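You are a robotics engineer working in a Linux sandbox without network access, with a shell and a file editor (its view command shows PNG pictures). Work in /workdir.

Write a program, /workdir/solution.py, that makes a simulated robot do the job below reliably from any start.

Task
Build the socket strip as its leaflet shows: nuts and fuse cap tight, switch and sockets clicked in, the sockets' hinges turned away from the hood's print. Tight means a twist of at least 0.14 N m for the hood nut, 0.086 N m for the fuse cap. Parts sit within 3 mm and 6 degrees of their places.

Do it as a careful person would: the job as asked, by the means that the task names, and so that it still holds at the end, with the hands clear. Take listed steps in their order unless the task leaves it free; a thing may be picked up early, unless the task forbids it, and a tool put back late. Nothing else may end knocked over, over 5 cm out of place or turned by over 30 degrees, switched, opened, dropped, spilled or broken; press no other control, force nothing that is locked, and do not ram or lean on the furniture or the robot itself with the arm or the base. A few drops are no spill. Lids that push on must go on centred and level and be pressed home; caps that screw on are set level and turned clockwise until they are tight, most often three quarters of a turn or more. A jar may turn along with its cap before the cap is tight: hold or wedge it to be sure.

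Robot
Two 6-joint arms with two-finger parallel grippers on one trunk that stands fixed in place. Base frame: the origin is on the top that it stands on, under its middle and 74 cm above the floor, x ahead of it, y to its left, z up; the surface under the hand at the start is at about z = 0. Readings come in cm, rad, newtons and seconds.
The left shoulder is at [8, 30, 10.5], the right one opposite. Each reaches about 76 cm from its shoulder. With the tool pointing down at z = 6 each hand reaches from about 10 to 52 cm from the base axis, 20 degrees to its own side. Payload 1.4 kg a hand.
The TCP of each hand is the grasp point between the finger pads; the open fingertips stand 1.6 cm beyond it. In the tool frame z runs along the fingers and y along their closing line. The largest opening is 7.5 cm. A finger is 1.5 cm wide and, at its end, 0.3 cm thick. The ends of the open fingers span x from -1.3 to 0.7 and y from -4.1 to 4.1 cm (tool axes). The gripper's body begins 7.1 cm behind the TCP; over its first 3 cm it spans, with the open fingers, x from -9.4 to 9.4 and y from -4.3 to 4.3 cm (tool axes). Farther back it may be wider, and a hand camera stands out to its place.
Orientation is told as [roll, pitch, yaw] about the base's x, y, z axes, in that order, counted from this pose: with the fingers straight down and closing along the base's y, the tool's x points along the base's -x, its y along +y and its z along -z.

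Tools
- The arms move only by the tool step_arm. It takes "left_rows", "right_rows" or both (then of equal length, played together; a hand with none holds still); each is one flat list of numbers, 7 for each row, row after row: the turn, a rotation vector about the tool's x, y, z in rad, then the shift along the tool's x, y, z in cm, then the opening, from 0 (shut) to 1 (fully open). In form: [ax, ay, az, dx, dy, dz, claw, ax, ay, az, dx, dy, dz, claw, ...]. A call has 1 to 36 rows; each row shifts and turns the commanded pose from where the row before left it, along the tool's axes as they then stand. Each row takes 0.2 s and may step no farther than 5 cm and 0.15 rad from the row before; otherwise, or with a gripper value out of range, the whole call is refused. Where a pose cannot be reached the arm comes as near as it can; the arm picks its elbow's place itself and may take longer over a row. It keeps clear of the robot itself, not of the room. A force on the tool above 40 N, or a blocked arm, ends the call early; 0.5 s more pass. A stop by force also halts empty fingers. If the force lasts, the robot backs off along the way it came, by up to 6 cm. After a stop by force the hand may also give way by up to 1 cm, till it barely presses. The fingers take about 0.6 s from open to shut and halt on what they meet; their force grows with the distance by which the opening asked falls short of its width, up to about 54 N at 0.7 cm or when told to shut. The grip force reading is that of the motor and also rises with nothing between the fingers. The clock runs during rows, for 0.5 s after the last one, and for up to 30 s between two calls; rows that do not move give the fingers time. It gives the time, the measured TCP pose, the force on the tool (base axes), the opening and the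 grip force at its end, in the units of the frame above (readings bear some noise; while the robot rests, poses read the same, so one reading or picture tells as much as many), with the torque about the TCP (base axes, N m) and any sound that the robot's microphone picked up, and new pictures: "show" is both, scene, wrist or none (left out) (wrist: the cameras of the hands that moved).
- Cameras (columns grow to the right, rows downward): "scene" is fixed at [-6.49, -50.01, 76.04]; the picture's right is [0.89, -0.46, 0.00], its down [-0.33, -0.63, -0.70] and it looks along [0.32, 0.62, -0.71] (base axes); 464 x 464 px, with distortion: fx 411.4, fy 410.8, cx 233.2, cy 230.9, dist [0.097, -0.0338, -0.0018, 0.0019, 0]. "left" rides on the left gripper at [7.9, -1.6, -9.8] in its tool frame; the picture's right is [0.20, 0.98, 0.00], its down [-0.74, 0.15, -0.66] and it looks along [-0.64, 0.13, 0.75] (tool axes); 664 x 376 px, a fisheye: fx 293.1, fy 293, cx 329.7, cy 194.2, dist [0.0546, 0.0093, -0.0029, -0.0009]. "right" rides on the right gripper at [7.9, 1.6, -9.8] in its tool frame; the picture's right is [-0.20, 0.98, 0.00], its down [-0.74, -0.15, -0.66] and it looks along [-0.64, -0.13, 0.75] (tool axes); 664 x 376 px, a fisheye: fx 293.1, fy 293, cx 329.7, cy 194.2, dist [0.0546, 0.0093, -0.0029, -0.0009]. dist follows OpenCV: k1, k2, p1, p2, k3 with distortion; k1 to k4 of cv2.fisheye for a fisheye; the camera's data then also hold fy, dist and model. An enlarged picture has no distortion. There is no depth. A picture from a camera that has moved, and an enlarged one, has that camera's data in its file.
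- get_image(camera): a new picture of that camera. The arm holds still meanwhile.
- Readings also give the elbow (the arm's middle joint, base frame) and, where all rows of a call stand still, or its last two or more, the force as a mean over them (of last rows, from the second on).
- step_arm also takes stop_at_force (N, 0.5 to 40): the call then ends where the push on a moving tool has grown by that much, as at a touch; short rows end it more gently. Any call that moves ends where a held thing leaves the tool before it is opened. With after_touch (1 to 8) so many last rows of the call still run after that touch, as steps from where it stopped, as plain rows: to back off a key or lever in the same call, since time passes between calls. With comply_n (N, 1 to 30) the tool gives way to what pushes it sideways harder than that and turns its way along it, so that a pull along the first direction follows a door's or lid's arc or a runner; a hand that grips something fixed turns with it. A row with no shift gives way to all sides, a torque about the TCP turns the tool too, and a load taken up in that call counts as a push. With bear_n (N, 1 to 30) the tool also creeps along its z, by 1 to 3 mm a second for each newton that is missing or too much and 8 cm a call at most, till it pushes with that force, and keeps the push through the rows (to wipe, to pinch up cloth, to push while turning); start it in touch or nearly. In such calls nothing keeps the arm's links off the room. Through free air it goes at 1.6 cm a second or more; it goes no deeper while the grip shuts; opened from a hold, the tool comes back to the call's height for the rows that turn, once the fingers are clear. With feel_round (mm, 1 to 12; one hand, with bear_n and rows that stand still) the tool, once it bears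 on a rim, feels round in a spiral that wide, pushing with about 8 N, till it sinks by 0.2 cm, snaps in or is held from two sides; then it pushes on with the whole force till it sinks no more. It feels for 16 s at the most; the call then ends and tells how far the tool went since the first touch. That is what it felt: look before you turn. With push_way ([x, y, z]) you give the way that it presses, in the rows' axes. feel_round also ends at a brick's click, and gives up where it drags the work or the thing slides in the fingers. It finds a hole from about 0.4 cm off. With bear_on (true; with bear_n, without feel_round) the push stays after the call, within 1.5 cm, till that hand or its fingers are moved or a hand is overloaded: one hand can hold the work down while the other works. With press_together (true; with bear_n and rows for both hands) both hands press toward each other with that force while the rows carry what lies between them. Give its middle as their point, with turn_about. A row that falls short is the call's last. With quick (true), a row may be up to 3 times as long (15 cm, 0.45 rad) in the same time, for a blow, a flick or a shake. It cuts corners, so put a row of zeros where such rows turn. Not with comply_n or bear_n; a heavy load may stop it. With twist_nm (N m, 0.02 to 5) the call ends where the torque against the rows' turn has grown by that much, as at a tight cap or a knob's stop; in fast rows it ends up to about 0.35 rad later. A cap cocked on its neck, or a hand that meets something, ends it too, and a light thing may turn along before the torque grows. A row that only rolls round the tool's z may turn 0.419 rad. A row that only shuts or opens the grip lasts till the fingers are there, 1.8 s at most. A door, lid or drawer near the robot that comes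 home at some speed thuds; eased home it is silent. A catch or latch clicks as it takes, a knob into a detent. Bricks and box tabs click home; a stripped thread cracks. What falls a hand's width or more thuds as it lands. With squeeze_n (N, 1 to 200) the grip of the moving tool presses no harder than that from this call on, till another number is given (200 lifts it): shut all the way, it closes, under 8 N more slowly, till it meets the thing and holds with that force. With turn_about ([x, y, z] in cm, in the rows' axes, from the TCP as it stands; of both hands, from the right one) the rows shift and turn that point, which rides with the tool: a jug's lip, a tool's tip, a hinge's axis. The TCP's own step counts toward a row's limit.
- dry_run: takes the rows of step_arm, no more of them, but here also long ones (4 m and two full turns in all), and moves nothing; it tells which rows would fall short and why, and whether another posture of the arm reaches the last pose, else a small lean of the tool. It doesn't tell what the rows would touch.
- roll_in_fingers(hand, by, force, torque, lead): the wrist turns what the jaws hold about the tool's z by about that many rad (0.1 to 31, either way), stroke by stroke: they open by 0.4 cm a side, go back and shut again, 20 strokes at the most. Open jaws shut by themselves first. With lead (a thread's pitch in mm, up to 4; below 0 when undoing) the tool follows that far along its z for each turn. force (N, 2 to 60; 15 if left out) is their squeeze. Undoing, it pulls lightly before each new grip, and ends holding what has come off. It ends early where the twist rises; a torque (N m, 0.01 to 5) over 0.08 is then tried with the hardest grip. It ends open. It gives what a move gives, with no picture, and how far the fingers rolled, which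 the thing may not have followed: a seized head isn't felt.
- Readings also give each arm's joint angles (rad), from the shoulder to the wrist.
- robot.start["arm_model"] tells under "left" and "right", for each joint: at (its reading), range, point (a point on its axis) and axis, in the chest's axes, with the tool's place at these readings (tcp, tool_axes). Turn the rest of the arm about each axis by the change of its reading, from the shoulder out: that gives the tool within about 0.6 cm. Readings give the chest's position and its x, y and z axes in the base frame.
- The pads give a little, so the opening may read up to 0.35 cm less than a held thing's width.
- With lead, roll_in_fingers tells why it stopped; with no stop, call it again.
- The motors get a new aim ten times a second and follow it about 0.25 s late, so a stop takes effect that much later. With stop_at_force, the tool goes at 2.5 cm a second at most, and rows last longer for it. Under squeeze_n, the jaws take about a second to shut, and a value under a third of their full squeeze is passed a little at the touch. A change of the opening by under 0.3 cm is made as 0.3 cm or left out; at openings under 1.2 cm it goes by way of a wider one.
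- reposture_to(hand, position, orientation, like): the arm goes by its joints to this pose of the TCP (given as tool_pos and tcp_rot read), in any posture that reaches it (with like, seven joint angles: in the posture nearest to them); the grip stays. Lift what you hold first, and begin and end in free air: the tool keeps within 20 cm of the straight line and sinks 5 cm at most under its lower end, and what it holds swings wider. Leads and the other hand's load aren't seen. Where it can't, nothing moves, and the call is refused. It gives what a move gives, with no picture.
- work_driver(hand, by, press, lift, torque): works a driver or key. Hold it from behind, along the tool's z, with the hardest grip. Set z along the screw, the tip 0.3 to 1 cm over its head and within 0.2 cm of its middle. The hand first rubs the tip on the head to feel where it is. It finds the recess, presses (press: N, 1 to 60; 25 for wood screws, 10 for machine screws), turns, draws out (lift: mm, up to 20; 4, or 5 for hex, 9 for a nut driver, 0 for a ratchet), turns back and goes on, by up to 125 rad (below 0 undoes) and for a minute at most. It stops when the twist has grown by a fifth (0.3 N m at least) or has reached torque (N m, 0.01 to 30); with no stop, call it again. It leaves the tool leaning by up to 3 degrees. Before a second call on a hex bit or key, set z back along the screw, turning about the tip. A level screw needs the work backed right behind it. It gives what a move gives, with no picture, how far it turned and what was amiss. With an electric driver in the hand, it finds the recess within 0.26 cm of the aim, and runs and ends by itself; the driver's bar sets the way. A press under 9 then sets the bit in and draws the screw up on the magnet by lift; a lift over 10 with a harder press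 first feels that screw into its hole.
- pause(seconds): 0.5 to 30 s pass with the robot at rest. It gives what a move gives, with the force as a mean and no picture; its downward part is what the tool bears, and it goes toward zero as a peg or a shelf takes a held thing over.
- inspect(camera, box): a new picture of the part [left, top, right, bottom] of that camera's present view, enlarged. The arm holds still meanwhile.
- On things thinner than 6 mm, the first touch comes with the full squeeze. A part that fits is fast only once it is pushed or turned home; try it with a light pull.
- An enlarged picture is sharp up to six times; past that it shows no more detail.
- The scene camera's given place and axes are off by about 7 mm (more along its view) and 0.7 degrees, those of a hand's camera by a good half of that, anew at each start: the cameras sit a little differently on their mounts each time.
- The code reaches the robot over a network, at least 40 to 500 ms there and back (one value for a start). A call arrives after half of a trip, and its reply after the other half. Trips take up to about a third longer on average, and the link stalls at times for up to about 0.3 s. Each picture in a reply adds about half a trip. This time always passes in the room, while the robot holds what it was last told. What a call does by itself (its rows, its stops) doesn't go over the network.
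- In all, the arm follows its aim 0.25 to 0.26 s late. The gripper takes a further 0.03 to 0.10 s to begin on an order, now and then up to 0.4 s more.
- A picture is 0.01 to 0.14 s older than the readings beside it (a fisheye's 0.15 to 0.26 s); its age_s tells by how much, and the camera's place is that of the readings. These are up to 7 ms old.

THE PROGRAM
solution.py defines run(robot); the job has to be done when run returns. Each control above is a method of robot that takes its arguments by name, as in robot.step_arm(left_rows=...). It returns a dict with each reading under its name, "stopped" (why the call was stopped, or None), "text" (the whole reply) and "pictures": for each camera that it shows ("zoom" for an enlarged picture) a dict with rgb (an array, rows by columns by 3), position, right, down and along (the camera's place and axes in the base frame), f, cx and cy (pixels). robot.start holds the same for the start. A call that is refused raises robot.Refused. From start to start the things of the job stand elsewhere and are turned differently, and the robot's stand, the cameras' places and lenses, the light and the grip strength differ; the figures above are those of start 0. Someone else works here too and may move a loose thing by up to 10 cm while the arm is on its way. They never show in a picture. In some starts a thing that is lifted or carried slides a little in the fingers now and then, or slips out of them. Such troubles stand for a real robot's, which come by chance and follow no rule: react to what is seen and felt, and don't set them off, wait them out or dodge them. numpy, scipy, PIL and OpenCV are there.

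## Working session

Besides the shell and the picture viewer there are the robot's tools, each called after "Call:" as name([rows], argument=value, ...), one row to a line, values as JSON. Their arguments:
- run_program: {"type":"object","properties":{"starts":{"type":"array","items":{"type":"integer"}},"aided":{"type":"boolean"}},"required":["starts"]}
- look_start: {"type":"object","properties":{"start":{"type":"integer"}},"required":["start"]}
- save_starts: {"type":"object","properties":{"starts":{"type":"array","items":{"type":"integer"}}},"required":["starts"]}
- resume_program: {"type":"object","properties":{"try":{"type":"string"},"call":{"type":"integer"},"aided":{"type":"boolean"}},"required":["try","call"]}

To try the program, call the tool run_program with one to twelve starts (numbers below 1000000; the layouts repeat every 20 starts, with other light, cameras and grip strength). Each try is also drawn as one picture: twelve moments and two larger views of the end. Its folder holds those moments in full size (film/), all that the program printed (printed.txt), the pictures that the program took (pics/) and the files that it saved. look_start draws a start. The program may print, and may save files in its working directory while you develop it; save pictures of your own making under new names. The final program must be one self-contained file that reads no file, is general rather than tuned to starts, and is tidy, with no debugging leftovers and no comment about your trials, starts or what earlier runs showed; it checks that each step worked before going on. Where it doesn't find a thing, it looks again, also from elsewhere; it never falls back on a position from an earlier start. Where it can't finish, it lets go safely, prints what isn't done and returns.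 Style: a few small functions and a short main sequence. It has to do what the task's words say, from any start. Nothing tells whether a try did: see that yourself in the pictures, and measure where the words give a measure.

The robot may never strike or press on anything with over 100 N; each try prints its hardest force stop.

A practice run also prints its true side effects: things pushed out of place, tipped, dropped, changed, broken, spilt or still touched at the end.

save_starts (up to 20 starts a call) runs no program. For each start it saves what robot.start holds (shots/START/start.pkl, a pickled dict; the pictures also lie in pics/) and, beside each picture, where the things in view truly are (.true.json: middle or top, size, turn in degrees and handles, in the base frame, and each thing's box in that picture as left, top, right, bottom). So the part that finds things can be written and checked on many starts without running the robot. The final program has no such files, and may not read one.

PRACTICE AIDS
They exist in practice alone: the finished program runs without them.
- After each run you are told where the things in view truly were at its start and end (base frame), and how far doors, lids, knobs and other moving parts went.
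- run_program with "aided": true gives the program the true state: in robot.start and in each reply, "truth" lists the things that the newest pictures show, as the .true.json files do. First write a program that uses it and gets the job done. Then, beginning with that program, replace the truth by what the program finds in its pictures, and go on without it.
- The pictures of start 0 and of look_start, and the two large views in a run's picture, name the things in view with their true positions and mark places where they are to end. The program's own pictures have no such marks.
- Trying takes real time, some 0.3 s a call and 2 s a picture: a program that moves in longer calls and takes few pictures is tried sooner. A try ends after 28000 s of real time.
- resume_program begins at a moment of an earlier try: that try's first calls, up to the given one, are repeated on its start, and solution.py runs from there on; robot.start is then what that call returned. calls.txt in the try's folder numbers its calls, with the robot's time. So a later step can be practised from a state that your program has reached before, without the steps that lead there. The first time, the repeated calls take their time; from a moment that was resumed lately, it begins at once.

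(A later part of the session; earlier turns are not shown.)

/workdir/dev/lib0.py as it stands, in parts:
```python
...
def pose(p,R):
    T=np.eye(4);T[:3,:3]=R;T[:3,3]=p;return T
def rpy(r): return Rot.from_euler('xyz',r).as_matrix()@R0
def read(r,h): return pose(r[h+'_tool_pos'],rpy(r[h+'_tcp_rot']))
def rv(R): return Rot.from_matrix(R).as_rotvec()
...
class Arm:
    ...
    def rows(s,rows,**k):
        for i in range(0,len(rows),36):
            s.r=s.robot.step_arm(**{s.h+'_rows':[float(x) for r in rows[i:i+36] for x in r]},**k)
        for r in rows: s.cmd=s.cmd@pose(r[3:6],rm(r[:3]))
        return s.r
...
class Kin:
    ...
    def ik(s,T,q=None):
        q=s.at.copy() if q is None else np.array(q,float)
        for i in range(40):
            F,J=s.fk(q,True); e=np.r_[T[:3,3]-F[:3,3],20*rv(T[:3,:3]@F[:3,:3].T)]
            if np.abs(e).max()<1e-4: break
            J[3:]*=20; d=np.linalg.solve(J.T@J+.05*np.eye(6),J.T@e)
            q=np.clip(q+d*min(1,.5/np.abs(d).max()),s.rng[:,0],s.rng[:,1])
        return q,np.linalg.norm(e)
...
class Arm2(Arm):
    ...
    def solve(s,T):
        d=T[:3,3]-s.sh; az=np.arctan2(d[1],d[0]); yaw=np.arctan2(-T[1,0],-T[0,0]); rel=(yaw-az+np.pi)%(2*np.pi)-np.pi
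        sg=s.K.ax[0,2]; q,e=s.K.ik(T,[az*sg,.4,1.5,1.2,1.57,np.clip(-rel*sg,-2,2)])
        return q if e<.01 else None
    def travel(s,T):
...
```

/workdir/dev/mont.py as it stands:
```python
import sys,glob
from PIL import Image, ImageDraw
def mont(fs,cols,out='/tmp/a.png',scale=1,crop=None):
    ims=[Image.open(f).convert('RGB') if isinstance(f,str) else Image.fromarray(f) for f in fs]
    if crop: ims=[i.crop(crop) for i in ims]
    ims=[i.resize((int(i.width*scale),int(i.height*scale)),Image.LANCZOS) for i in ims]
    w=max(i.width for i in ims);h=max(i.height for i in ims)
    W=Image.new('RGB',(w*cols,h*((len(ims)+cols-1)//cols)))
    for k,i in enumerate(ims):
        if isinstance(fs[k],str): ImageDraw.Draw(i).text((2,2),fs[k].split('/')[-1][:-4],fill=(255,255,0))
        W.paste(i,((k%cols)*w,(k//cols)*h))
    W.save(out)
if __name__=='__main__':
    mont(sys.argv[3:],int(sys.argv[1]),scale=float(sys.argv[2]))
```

```bash
cd /workdir && cat >> dev/env.py <<'E'
def truth(s):
    out=[]
    for c in ('scene','left','right'):
        for t in json.load(open(f'/workdir/shots/{s}/pics/000_{c}.true.json'))['things']:
            if not any(o['name']==t['name'] and o['centre']==t['centre'] for o in out): out.append(t)
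    return out
E
cat > /tmp/t1.py <<'E'
exec(open('/workdir/dev/env.py').read())
job={'strip base':'BASE','strip hood':'HOOD','brown bus bar':'bar','green bus bar':'bar','blue bus bar':'bar','terminal block':'blk','strip gland':'gld','cartridge fuse':'fus','hood nut':'nut','snap-in socket':'soc','rocker switch':'sw','fuse cap':'cap'}
ims=[]
other=set()
for s in range(20):
    T=truth(s); row=[]
    im=np.full((400,290,3),255,np.uint8); px=lambda x,y:(int((x+8)*4),int((72-y)*4))
    for c,r in (((6,30),7),((6,-30),7),((0,0),5),((6,30),46),((6,-30),46)): cv2.circle(im,px(*c),r*4,(180,180,180),1)
    for t in T:
        x,y,_=t['centre']
        b=cv2.boxPoints(((x,y),t['size'][:2],t['yaw'])); cv2.polylines(im,[np.array([px(*p) for p in b])],True,(0,0,200) if t['name'] in job else (230,100,0),1)
        if t['name'] in job:
            r=min(np.hypot(x-6,y-30),np.hypot(x-6,y+30)); cv2.putText(im,job[t['name']],px(x,y),0,.3,(0,0,0))
            if r>43 or r<17: row.append(f"{job[t['name']]}({x:.0f},{y:.0f}) r{r:.0f}")
        else: other.add((t['name'],tuple(t['size'])))
    cv2.putText(im,str(s),(5,15),0,.6,(255,0,0)); ims.append(im)
    print(s,sum(t['name'] in job for t in T),row)
mont(ims[:10],5); mont(ims[10:],5,out='/tmp/b.png'); print(other)
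E
python3 /tmp/t1.py
```

```text
0 15 ['bar(21,31) r15', 'nut(16,-18) r16']
1 15 ['bar(22,36) r17', 'bar(49,42) r45', 'fus(52,22) r47', 'nut(16,17) r16', 'soc(51,14) r47', 'cap(52,-6) r52']
2 15 ['HOOD(47,12) r44', 'fus(51,35) r45', 'nut(53,-11) r51']
3 14 ['bar(18,38) r14', 'gld(49,45) r46', 'nut(16,21) r13', 'soc(51,-7) r50']
4 15 ['bar(53,40) r48', 'blk(52,26) r47', 'gld(48,44) r44', 'nut(50,1) r52', 'sw(10,44) r14', 'cap(54,13) r51']
5 15 ['bar(54,38) r48', 'bar(54,13) r50', 'HOOD(45,11) r44', 'soc(51,-15) r48', 'cap(19,22) r16']
6 15 ['blk(16,35) r11', 'HOOD(44,10) r43', 'fus(52,28) r47', 'sw(21,24) r16']
7 15 ['bar(49,40) r44', 'bar(21,34) r16', 'soc(53,-18) r49', 'cap(47,-11) r45']
8 15 ['blk(14,42) r14', 'gld(16,26) r10', 'fus(44,53) r45', 'nut(46,4) r47', 'sw(38,64) r46', 'cap(18,32) r12']
9 15 ['bar(36,62) r44', 'blk(12,37) r9', 'gld(46,60) r50', 'nut(12,23) r9', 'soc(22,33) r16', 'sw(18,24) r14']
10 15 ['HOOD(46,6) r47', 'fus(52,28) r46', 'sw(21,24) r16']
11 15 ['bar(15,24) r11', 'gld(48,41) r44', 'nut(52,-5) r53', 'nut(47,-7) r47', 'sw(50,10) r49']
12 15 ['bar(43,60) r47', 'gld(10,45) r16', 'nut(53,28) r47', 'nut(54,19) r49', 'soc(18,32) r12', 'soc(14,20) r13', 'cap(47,12) r45']
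13 15 ['bar(52,49) r50', 'gld(16,25) r11', 'fus(44,53) r44', 'nut(15,31) r9', 'nut(52,26) r46', 'soc(46,6) r47']
14 15 ['bar(20,37) r16', 'nut(52,4) r53']
15 15 ['bar(12,42) r14', 'gld(51,42) r46', 'nut(44,-2) r47']
16 15 ['bar(22,33) r16', 'blk(52,8) r52', 'nut(10,16) r15']
17 14 ['bar(18,36) r14', 'soc(49,-9) r48']
18 15 ['bar(14,17) r16', 'HOOD(47,10) r45', 'soc(52,-14) r49']
19 15 ['bar(5,16) r14', 'gld(46,4) r47', 'nut(15,19) r14', 'soc(18,-22) r15']
{('cover nut', (2.4, 2.3, 1.3)), ('breaker box cover', (22.9, 13.9, 7.6)), ('rail nut', (2.2, 2.1, 1.7))}
```

View /tmp/a.png

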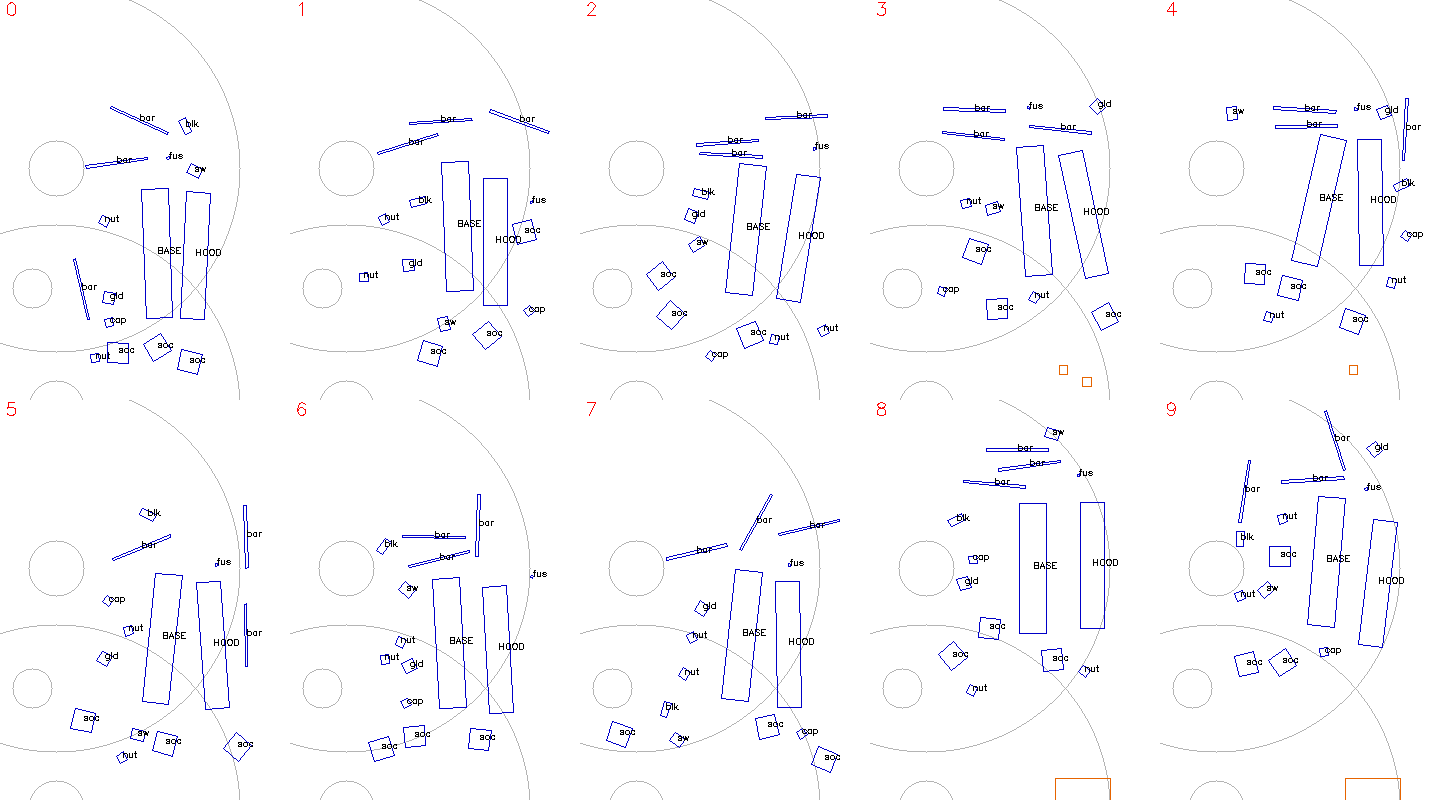

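View /tmp/b.png

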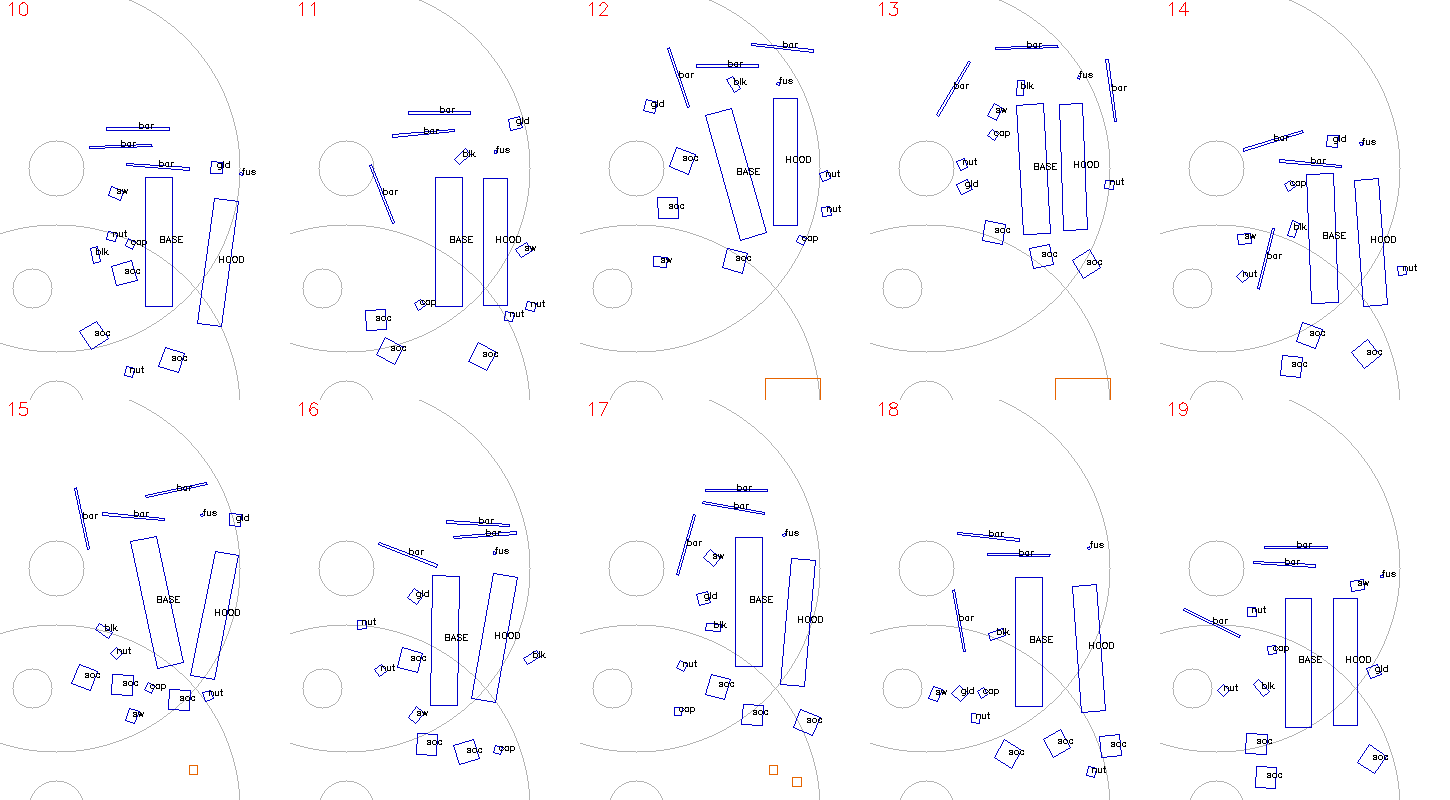

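```bash
cd /workdir
python3 - <<'E'
import pickle,numpy as np
S=pickle.load(open('/workdir/shots/9/start.pkl','rb'))
print(S.keys()); print(S['arm_model']['left']); print(S['arm_model']['right']['point']); print(S['chest position'])
E
cat > solution.py <<'E'
import sys; sys.path.insert(0,'/workdir/dev')
from lib0 import *
def run(robot):
    a=Arm2(robot,'left'); t=time.time()
    az=np.radians(-45); u=np.array([np.cos(az),np.sin(az),0])
    a.travel(pose(np.array([6,30,14])+22*u,rpy([0,0,az])))
    print(a.r['t'],time.time()-t); seen=set()
    for r in (8.5,10,12,14,17):
        for tilt in (0,-15,-30,-45):
            out=[]
            for rel in (0,45,70,90,110):
                T=pose(np.array([6,30,1.9])+r*u,rpy([0,-np.radians(tilt),az+np.radians(rel)]))
                if a.solve(T) is None: out.append('ik'); continue
                U=T.copy(); U[:3,3]+=10*u+[0,0,6]; chk=[];A=a.cmd
                for B in (U,T):
                    D=np.linalg.inv(A)@B; chk+=list(rv(D[:3,:3]))+list(D[:3,3])+[.5]; A=B
                d=robot.dry_run(left_rows=[float(x) for x in chk])
                ok='every row is in reach' in d['text']; out.append('OK' if ok else '--')
                if not ok and len(seen)<4: seen.add(d['text']); print(d['text'])
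            print(r,tilt,out)
    a.rows([[0]*6+[1]]); print(a.r['t'],time.time()-t)
E
```

```text
dict_keys(['stopped', 'text', 't', 'left_tool_pos', 'left_tcp_rot', 'left_ft_force', 'left_ft_torque', 'left_gripper_width', 'left_grip_force', 'left_joint angles', 'left_elbow', 'right_tool_pos', 'right_tcp_rot', 'right_ft_force', 'right_ft_torque', 'right_gripper_width', 'right_grip_force', 'right_joint angles', 'right_elbow', 'chest position', 'chest axes', 'pictures', 'arm_model'])
{'at': [-1.07984, 0.37874, 0.0, 1.39906, 1.35664, 1.58162, -1.07792], 'range': [[-2.58309, 3.01942], [-1.53589, 2.05949], [0.0, 0.0], [0.03491, 3.05433], [-1.53589, 1.53589], [0.03491, 3.10669], [-2.05949, 2.05949]], 'point': [[6.0, 30.0, -4.09], [6.95, 31.76, 0.0], [6.95, 31.76, 0.0], [11.55, 40.37, 24.53], [23.43, 62.6, 25.37], [25.32, 66.14, 18.0], [23.43, 62.69, 14.44]], 'axis': [[0.0, 0.0, -1.0], [-0.8819, 0.4714, 0.0], [0.0, 0.0, 0.0], [-0.8819, 0.4714, 0.0], [-0.8819, 0.4714, 0.0], [0.4714, 0.8819, 0.0073], [0.0061, -0.0115, 0.9999]], 'slides': [False, False, False, False, False, False, False], 'tcp': [18.95, 62.83, 1.37], 'tool_axes': [[-1.0, -0.0021, 0.0061], [-0.002, 0.9999, 0.0115], [-0.0061, 0.0115, -0.9999]]}
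[[6.0, -30.0, -4.09], [8.0, -29.98, 0.0], [8.0, -29.98, 0.0], [19.33, -29.9, 23.85], [44.47, -29.71, 25.87], [48.29, -29.69, 18.4], [44.28, -29.7, 14.94]]
[0.0, -0.0, 10.5]
```

Call:
run_program(starts=[9,13,8,12])

```text
start 9: the program ran to its end; ended at 32 s after 103 calls; force stops 0; side effects: none; picture: runs/010_start9/film.png
truly, at the start (base frame, cm): strip base middle [33.6, 31.6, 2.9], turned -95.0 degrees; brown bus bar middle [35.7, 61.9, 0.7], turned 108.0 degrees; green bus bar middle [13.2, 49.1, 0.7], turned 81.0 degrees; blue bus bar middle [30.2, 52.0, 0.7], turned 4.0 degrees; terminal block middle [12.1, 37.2, 0.8], turned -1.0 degrees; strip gland middle [45.7, 59.7, 1.2], turned 39.0 degrees; strip hood middle [46.5, 26.1, 1.9], turned -97.0 degrees; cartridge fuse middle [43.6, 49.7, 2.0], turned -78.0 degrees; hood nut middle [22.6, 42.3, 0.6], turned -72.0 degrees; hood nut middle [12.0, 23.0, 0.6], turned 19.0 degrees; snap-in socket middle [13.6, 5.9, 1.8], turned -166.0 degrees; snap-in socket middle [22.6, 6.3, 1.8], turned -55.0 degrees; snap-in socket middle [22.0, 33.0, 1.8], turned 90.0 degrees; rocker switch middle [18.5, 24.5, 1.4], turned 132.0 degrees; fuse cap middle [33.0, 9.0, 0.8], turned -81.0 degrees; breaker box cover middle [45.2, -34.0, 3.8], turned -90.0 degrees
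truly, at the end (base frame, cm): strip base middle [33.6, 31.6, 2.9], turned -95.0 degrees; brown bus bar middle [35.7, 61.9, 0.7], turned 108.0 degrees; green bus bar middle [13.2, 49.1, 0.7], turned 81.0 degrees; blue bus bar middle [30.2, 52.0, 0.7], turned 4.0 degrees; terminal block middle [12.1, 37.2, 0.8], turned -1.0 degrees; strip gland middle [45.7, 59.7, 1.2], turned 39.0 degrees; strip hood middle [46.5, 26.1, 1.9], turned -97.0 degrees; hood nut middle [22.6, 42.3, 0.6], turned -72.0 degrees; hood nut middle [12.0, 23.0, 0.6], turned 19.0 degrees; snap-in socket middle [13.6, 5.9, 1.8], turned -166.0 degrees; snap-in socket middle [22.6, 6.3, 1.8], turned -55.0 degrees; snap-in socket middle [22.0, 33.0, 1.8], turned 90.0 degrees; rocker switch middle [18.5, 24.5, 1.4], turned 132.0 degrees; fuse cap middle [33.0, 9.0, 0.8], turned -81.0 degrees; breaker box cover middle [45.2, -34.0, 3.8], turned -90.0 degrees; socket lid middle [22.4, 6.2, 3.5], turned to -0.0 degrees (shut 0.0, open 115.0)
truly, parts that move: socket lid turns from 0 (shut) to 115 (open) degrees: -0 at the start, -0 to -0 on the way, -0 at the end
4.8 3.3258914947509766
left hand would fall short: row 2 (row 2: the arm would meet the robot's body; short by 7.5 cm and 0.0 rad; no clear posture reaches the last pose from here)
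left hand would fall short: row 2 (row 2: the arm would meet the robot's body; short by 2.0 cm and 0.0 rad; no clear posture reaches the last pose from here; it does with the tool turned by [0.0, 0.262, 0.0] rad about the base axes)
left hand would fall short: row 2 (row 2: the arm would meet the robot's body; short by 4.8 cm and 0.0 rad; no clear posture reaches the last pose from here)
left hand would fall short: row 2 (row 2: the arm would meet the robot's body; short by 5.4 cm and 0.0 rad; no clear posture reaches the last pose from here)
8.5 0 ['--', '--', '--', '--', '--']
8.5 -15 ['--', 'OK', '--', '--', '--']
8.5 -30 ['--', 'OK', '--', '--', '--']
8.5 -45 ['--', '--', 'OK', '--', '--']
10 0 ['--', 'OK', '--', '--', '--']
10 -15 ['--', 'OK', '--', '--', '--']
10 -30 ['OK', 'OK', 'OK', '--', '--']
10 -45 ['--', '--', 'OK', 'OK', '--']
12 0 ['--', 'OK', '--', '--', '--']
12 -15 ['--', 'OK', 'OK', '--', '--']
12 -30 ['OK', 'OK', 'OK', 'OK', '--']
12 -45 ['--', '--', 'OK', 'OK', '--']
14 0 ['--', 'OK', 'OK', 'OK', '--']
14 -15 ['OK', 'OK', 'OK', 'OK', 'OK']
14 -30 ['--', 'OK', 'OK', 'OK', 'OK']
14 -45 ['--', '--', 'OK', 'OK', 'OK']
17 0 ['OK', 'OK', 'OK', 'OK', 'OK']
17 -15 ['OK', 'OK', 'OK', 'OK', 'OK']
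17 -30 ['--', 'OK', 'OK', 'OK', 'OK']
17 -45 ['--', '--', 'OK', 'OK', 'OK']
31.8 44.048115253448486

start 13: the program ran to its end; ended at 27 s after 103 calls; force stops 0; side effects: none; picture: runs/010_start13/film.png
truly, at the start (base frame, cm): strip base middle [32.9, 29.7, 2.9], turned -87.0 degrees; brown bus bar middle [31.2, 60.1, 0.7], turned -178.0 degrees; green bus bar middle [12.8, 49.8, 0.7], turned -121.0 degrees; blue bus bar middle [52.3, 49.4, 0.7], turned 98.0 degrees; terminal block middle [29.6, 50.0, 0.8], turned 175.0 degrees; strip gland middle [15.6, 25.3, 1.2], turned -63.0 degrees; strip hood middle [42.8, 30.2, 1.9], turned -88.0 degrees; cartridge fuse middle [44.2, 52.6, 2.0], turned -119.0 degrees; hood nut middle [15.1, 30.9, 0.6], turned -69.0 degrees; hood nut middle [51.9, 25.8, 0.6], turned 173.0 degrees; snap-in socket middle [23.0, 13.9, 1.8], turned 80.0 degrees; snap-in socket middle [34.9, 7.9, 1.8], turned -78.0 degrees; snap-in socket middle [46.2, 6.0, 1.8], turned -148.0 degrees; rocker switch middle [23.3, 44.0, 1.4], turned -31.0 degrees; fuse cap middle [22.8, 38.2, 0.8], turned 143.0 degrees; breaker box cover middle [45.2, -34.0, 3.8], turned -90.0 degrees
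truly, at the end (base frame, cm): strip base middle [32.9, 29.7, 2.9], turned -87.0 degrees; brown bus bar middle [31.2, 60.1, 0.7], turned -178.0 degrees; green bus bar middle [12.8, 49.8, 0.7], turned -121.0 degrees; blue bus bar middle [52.3, 49.4, 0.7], turned 98.0 degrees; terminal block middle [29.6, 50.0, 0.8], turned 175.0 degrees; strip gland middle [15.6, 25.3, 1.2], turned -63.0 degrees; strip hood middle [42.8, 30.2, 1.9], turned -88.0 degrees; cartridge fuse middle [44.2, 52.6, 2.0], turned -119.0 degrees; hood nut middle [15.1, 30.9, 0.6], turned -69.0 degrees; hood nut middle [51.9, 25.8, 0.6], turned 173.0 degrees; snap-in socket middle [23.0, 13.9, 1.8], turned 80.0 degrees; snap-in socket middle [34.9, 7.9, 1.8], turned -78.0 degrees; snap-in socket middle [46.2, 6.0, 1.8], turned -148.0 degrees; rocker switch middle [23.3, 44.0, 1.4], turned -31.0 degrees; fuse cap middle [22.8, 38.2, 0.8], turned 143.0 degrees; socket lid middle [23.2, 13.9, 3.5], turned to -0.0 degrees (shut 0.0, open 115.0)
truly, parts that move: socket lid turns from 0 (shut) to 115 (open) degrees: -0 at the start, -0 to -0 on the way, -0 at the end
4.7 3.35036039352417
left hand would fall short: row 2 (row 2: the arm would meet the robot's body; short by 7.5 cm and 0.0 rad; no clear posture reaches the last pose from here)
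left hand would fall short: row 2 (row 2: the arm would meet the robot's body; short by 2.0 cm and 0.0 rad; no clear posture reaches the last pose from here; it does with the tool turned by [0.0, 0.262, 0.0] rad about the base axes)
left hand would fall short: row 2 (row 2: the arm would meet the robot's body; short by 5.0 cm and 0.0 rad; no clear posture reaches the last pose from here)
left hand would fall short: row 2 (row 2: the arm would meet the robot's body; short by 5.5 cm and 0.0 rad; no clear posture reaches the last pose from here)
8.5 0 ['--', '--', '--', '--', '--']
8.5 -15 ['--', 'OK', '--', '--', '--']
8.5 -30 ['--', 'OK', '--', '--', '--']
8.5 -45 ['--', '--', 'OK', '--', '--']
10 0 ['--', 'OK', '--', '--', '--']
10 -15 ['--', 'OK', '--', '--', '--']
10 -30 ['--', 'OK', 'OK', '--', '--']
10 -45 ['--', '--', 'OK', 'OK', '--']
12 0 ['--', 'OK', '--', '--', '--']
12 -15 ['--', 'OK', 'OK', '--', '--']
12 -30 ['OK', 'OK', 'OK', 'OK', '--']
12 -45 ['--', '--', 'OK', 'OK', '--']
14 0 ['--', 'OK', 'OK', 'OK', 'OK']
14 -15 ['OK', 'OK', 'OK', 'OK', 'OK']
14 -30 ['--', 'OK', 'OK', 'OK', 'OK']
14 -45 ['--', '--', 'OK', 'OK', 'OK']
17 0 ['OK', 'OK', 'OK', 'OK', 'OK']
17 -15 ['OK', 'OK', 'OK', 'OK', 'OK']
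17 -30 ['--', 'OK', 'OK', 'OK', 'OK']
17 -45 ['--', '--', 'OK', 'OK', 'OK']
26.5 40.27377963066101

start 8: the program ran to its end; ended at 11 s after 103 calls; force stops 0; side effects: none; picture: runs/010_start8/film.png
truly, at the start (base frame, cm): strip base middle [32.8, 29.9, 2.9], turned -90.0 degrees; brown bus bar middle [31.9, 55.6, 0.7], turned 8.0 degrees; green bus bar middle [28.8, 59.5, 0.7], turned 0.0 degrees; blue bus bar middle [23.1, 50.9, 0.7], turned -5.0 degrees; terminal block middle [13.6, 41.9, 0.8], turned 116.0 degrees; strip gland middle [15.5, 26.2, 1.2], turned 17.0 degrees; strip hood middle [47.6, 30.7, 1.9], turned -90.0 degrees; cartridge fuse middle [44.1, 53.2, 2.0], turned -88.0 degrees; hood nut middle [17.5, -0.6, 0.6], turned -118.0 degrees; hood nut middle [45.6, 4.2, 0.6], turned 142.0 degrees; snap-in socket middle [12.7, 8.0, 1.8], turned -140.0 degrees; snap-in socket middle [37.7, 7.0, 1.8], turned -174.0 degrees; snap-in socket middle [21.9, 14.8, 1.8], turned 84.0 degrees; rocker switch middle [37.6, 63.5, 1.4], turned -108.0 degrees; fuse cap middle [17.7, 32.1, 0.8], turned 5.0 degrees; breaker box cover middle [45.2, -34.0, 3.8], turned -90.0 degrees
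truly, at the end (base frame, cm): strip base middle [32.8, 29.9, 2.9], turned -90.0 degrees; brown bus bar middle [31.9, 55.6, 0.7], turned 8.0 degrees; green bus bar middle [28.8, 59.5, 0.7], turned 0.0 degrees; blue bus bar middle [23.1, 50.9, 0.7], turned -5.0 degrees; terminal block middle [13.6, 41.9, 0.8], turned 116.0 degrees; strip gland middle [15.5, 26.2, 1.2], turned 17.0 degrees; strip hood middle [47.6, 30.7, 1.9], turned -90.0 degrees; cartridge fuse middle [44.1, 53.2, 2.0], turned -88.0 degrees; hood nut middle [17.5, -0.6, 0.6], turned -118.0 degrees; hood nut middle [45.6, 4.2, 0.6], turned 142.0 degrees; snap-in socket middle [12.7, 8.0, 1.8], turned -140.0 degrees; snap-in socket middle [37.7, 7.0, 1.8], turned -174.0 degrees; snap-in socket middle [21.9, 14.8, 1.8], turned 84.0 degrees; rocker switch middle [37.6, 63.5, 1.4], turned -108.0 degrees; fuse cap middle [17.7, 32.1, 0.8], turned 5.0 degrees; socket lid middle [22.1, 14.7, 3.5], turned to -0.0 degrees (shut 0.0, open 115.0)
truly, parts that move: socket lid turns from 0 (shut) to 115 (open) degrees: -0 at the start, -0 to -0 on the way, -0 at the end
4.4 3.783419132232666
left hand would fall short: row 2 (row 2: the arm would meet the robot's body; short by 7.5 cm and 0.0 rad; no clear posture reaches the last pose from here)
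left hand would fall short: row 2 (row 2: the arm would meet the robot's body; short by 2.0 cm and 0.0 rad; no clear posture reaches the last pose from here; it does with the tool turned by [0.0, 0.262, 0.0] rad about the base axes)
left hand would fall short: row 2 (row 2: the arm would meet the robot's body; short by 5.0 cm and 0.0 rad; no clear posture reaches the last pose from here)
left hand would fall short: row 2 (row 2: the arm would meet the robot's body; short by 5.5 cm and 0.0 rad; no clear posture reaches the last pose from here)
8.5 0 ['--', '--', '--', '--', '--']
8.5 -15 ['--', 'OK', '--', '--', '--']
8.5 -30 ['--', 'OK', '--', '--', '--']
8.5 -45 ['--', '--', 'OK', '--', '--']
10 0 ['--', 'OK', '--', '--', '--']
10 -15 ['--', 'OK', '--', '--', '--']
10 -30 ['--', 'OK', 'OK', '--', '--']
10 -45 ['--', '--', 'OK', 'OK', '--']
12 0 ['--', 'OK', '--', '--', '--']
12 -15 ['--', 'OK', 'OK', '--', '--']
12 -30 ['OK', 'OK', 'OK', 'OK', '--']
12 -45 ['--', '--', 'OK', 'OK', '--']
14 0 ['--', 'OK', 'OK', 'OK', 'OK']
14 -15 ['OK', 'OK', 'OK', 'OK', 'OK']
14 -30 ['--', 'OK', 'OK', 'OK', 'OK']
14 -45 ['--', '--', 'OK', 'OK', 'OK']
17 0 ['OK', 'OK', 'OK', 'OK', 'OK']
17 -15 ['OK', 'OK', 'OK', 'OK', 'OK']
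17 -30 ['--', 'OK', 'OK', 'OK', 'OK']
17 -45 ['--', '--', 'OK', 'OK', 'OK']
10.9 27.2334725856781

start 12: the program ran to its end; ended at 10 s after 103 calls; force stops 0; side effects: none; picture: runs/010_start12/film.png
truly, at the start (base frame, cm): strip base middle [31.0, 28.4, 2.9], turned 106.0 degrees; brown bus bar middle [28.8, 55.5, 0.7], turned 0.0 degrees; green bus bar middle [42.6, 60.1, 0.7], turned -6.0 degrees; blue bus bar middle [16.6, 52.7, 0.7], turned -71.0 degrees; terminal block middle [30.3, 50.9, 0.8], turned 32.0 degrees; strip gland middle [9.6, 45.4, 1.2], turned -16.0 degrees; strip hood middle [43.3, 31.5, 1.9], turned -90.0 degrees; cartridge fuse middle [41.6, 51.1, 2.0], turned -104.0 degrees; hood nut middle [53.3, 27.9, 0.6], turned -160.0 degrees; hood nut middle [53.6, 19.1, 0.6], turned -82.0 degrees; snap-in socket middle [17.6, 31.8, 1.8], turned 159.0 degrees; snap-in socket middle [14.0, 20.0, 1.8], turned -178.0 degrees; snap-in socket middle [30.8, 6.8, 1.8], turned -105.0 degrees; rocker switch middle [12.1, 6.5, 1.4], turned -91.0 degrees; fuse cap middle [47.4, 11.9, 0.8], turned 152.0 degrees; breaker box cover middle [45.2, -34.0, 3.8], turned -90.0 degrees
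truly, at the end (base frame, cm): strip base middle [31.0, 28.4, 2.9], turned 106.0 degrees; brown bus bar middle [28.8, 55.5, 0.7], turned 0.0 degrees; green bus bar middle [42.6, 60.1, 0.7], turned -6.0 degrees; blue bus bar middle [16.6, 52.7, 0.7], turned -71.0 degrees; terminal block middle [30.3, 50.9, 0.8], turned 32.0 degrees; strip gland middle [9.6, 45.4, 1.2], turned -16.0 degrees; strip hood middle [43.3, 31.5, 1.9], turned -90.0 degrees; cartridge fuse middle [41.6, 51.1, 2.0], turned -104.0 degrees; hood nut middle [53.3, 27.9, 0.6], turned -160.0 degrees; hood nut middle [53.6, 19.1, 0.6], turned -82.0 degrees; snap-in socket middle [17.6, 31.8, 1.8], turned 159.0 degrees; snap-in socket middle [14.0, 20.0, 1.8], turned -178.0 degrees; snap-in socket middle [30.8, 6.8, 1.8], turned -105.0 degrees; rocker switch middle [12.1, 6.5, 1.4], turned -91.0 degrees; fuse cap middle [47.4, 11.9, 0.8], turned 152.0 degrees; breaker box cover middle [45.2, -34.0, 3.8], turned -90.0 degrees
2.3 2.162949323654175
left hand would fall short: row 2 (row 2: the arm would meet the robot's body; short by 7.4 cm and 0.0 rad; no clear posture reaches the last pose from here)
left hand would fall short: row 2 (row 2: the arm would meet the robot's body; short by 2.0 cm and 0.0 rad; no clear posture reaches the last pose from here; it does with the tool turned by [0.0, 0.262, 0.0] rad about the base axes)
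left hand would fall short: row 2 (row 2: the arm would meet the robot's body; short by 4.8 cm and 0.0 rad; no clear posture reaches the last pose from here)
left hand would fall short: row 2 (row 2: the arm would meet the robot's body; short by 5.4 cm and 0.0 rad; no clear posture reaches the last pose from here)
8.5 0 ['--', '--', '--', '--', '--']
8.5 -15 ['--', 'OK', '--', '--', '--']
8.5 -30 ['--', 'OK', '--', '--', '--']
8.5 -45 ['--', '--', 'OK', '--', '--']
10 0 ['--', 'OK', '--', '--', '--']
10 -15 ['--', 'OK', '--', '--', '--']
10 -30 ['OK', 'OK', 'OK', '--', '--']
10 -45 ['--', '--', 'OK', 'OK', '--']
12 0 ['--', 'OK', '--', '--', '--']
12 -15 ['--', 'OK', 'OK', '--', '--']
12 -30 ['OK', 'OK', 'OK', 'OK', '--']
12 -45 ['--', '--', 'OK', 'OK', '--']
14 0 ['--', 'OK', 'OK', 'OK', '--']
14 -15 ['OK', 'OK', 'OK', 'OK', 'OK']
14 -30 ['--', 'OK', 'OK', 'OK', 'OK']
14 -45 ['--', '--', 'OK', 'OK', 'OK']
17 0 ['OK', 'OK', 'OK', 'OK', 'OK']
17 -15 ['OK', 'OK', 'OK', 'OK', 'OK']
17 -30 ['--', 'OK', 'OK', 'OK', 'OK']
17 -45 ['--', '--', 'OK', 'OK', 'OK']
10.0 24.804354190826416
```

```bash
cd /workdir; ls -la --time-style=full-iso runs/010*/printed.txt runs/010*/pics/000_left.png; cat runs/010_start9/printed.txt
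```

```text
-rw-r--r-- 1 agent agent 399329 1970-01-01 00:00:00.000000000 +0000 runs/010_start12/pics/000_left.png
-rw-r--r-- 1 agent agent   1507 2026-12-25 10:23:49.421255896 +0000 runs/010_start12/printed.txt
-rw-r--r-- 1 agent agent 392817 1970-01-01 00:00:00.000000000 +0000 runs/010_start13/pics/000_left.png
-rw-r--r-- 1 agent agent   1505 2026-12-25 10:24:05.661256581 +0000 runs/010_start13/printed.txt
-rw-r--r-- 1 agent agent 333683 1970-01-01 00:00:00.000000000 +0000 runs/010_start8/pics/000_left.png
-rw-r--r-- 1 agent agent   1505 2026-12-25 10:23:52.277256016 +0000 runs/010_start8/printed.txt
-rw-r--r-- 1 agent agent 333800 1970-01-01 00:00:00.000000000 +0000 runs/010_start9/pics/000_left.png
-rw-r--r-- 1 agent agent   1508 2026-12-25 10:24:09.525256744 +0000 runs/010_start9/printed.txt
4.8 3.3258914947509766
left hand would fall short: row 2 (row 2: the arm would meet the robot's body; short by 7.5 cm and 0.0 rad; no clear posture reaches the last pose from here)
left hand would fall short: row 2 (row 2: the arm would meet the robot's body; short by 2.0 cm and 0.0 rad; no clear posture reaches the last pose from here; it does with the tool turned by [0.0, 0.262, 0.0] rad about the base axes)
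left hand would fall short: row 2 (row 2: the arm would meet the robot's body; short by 4.8 cm and 0.0 rad; no clear posture reaches the last pose from here)
left hand would fall short: row 2 (row 2: the arm would meet the robot's body; short by 5.4 cm and 0.0 rad; no clear posture reaches the last pose from here)
8.5 0 ['--', '--', '--', '--', '--']
8.5 -15 ['--', 'OK', '--', '--', '--']
8.5 -30 ['--', 'OK', '--', '--', '--']
8.5 -45 ['--', '--', 'OK', '--', '--']
10 0 ['--', 'OK', '--', '--', '--']
10 -15 ['--', 'OK', '--', '--', '--']
10 -30 ['OK', 'OK', 'OK', '--', '--']
10 -45 ['--', '--', 'OK', 'OK', '--']
12 0 ['--', 'OK', '--', '--', '--']
12 -15 ['--', 'OK', 'OK', '--', '--']
12 -30 ['OK', 'OK', 'OK', 'OK', '--']
12 -45 ['--', '--', 'OK', 'OK', '--']
14 0 ['--', 'OK', 'OK', 'OK', '--']
14 -15 ['OK', 'OK', 'OK', 'OK', 'OK']
14 -30 ['--', 'OK', 'OK', 'OK', 'OK']
14 -45 ['--', '--', 'OK', 'OK', 'OK']
17 0 ['OK', 'OK', 'OK', 'OK', 'OK']
17 -15 ['OK', 'OK', 'OK', 'OK', 'OK']
17 -30 ['--', 'OK', 'OK', 'OK', 'OK']
17 -45 ['--', '--', 'OK', 'OK', 'OK']
31.8 44.048115253448486
```

```bash
cd /workdir
cat > /tmp/t1.py <<'E'
exec(open('/workdir/dev/env.py').read())
import lib0
S=pickle.load(open('shots/0/start.pkl','rb')); K=lib0.Kin(S,'left')
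for z in (10,15,20,25,30):
  for tilt in (-20,-10,0,10):
    ok=[r for r in range(6,56) if K.ik(pose([6+r,30,z],lib0.rpy([0,-np.radians(tilt),0])))[1]<.01]
    print(z,tilt,ok[:1],ok[-1:],end=' | ')
  print()
E
python3 /tmp/t1.py; python3 dev/mont.py 4 .8 shots/{8,9,12,19,3,5,17,13}/pics/000_scene.png
```

```text
10 -20 [6] [25] | 10 -10 [6] [33] | 10 0 [6] [41] | 10 10 [6] [47] | 
15 -20 [] [] | 15 -10 [] [] | 15 0 [11] [34] | 15 10 [8] [42] | 
20 -20 [] [] | 20 -10 [] [] | 20 0 [] [] | 20 10 [16] [34] | 
25 -20 [] [] | 25 -10 [] [] | 25 0 [] [] | 25 10 [] [] | 
30 -20 [] [] | 30 -10 [] [] | 30 0 [] [] | 30 10 [] [] | 
```

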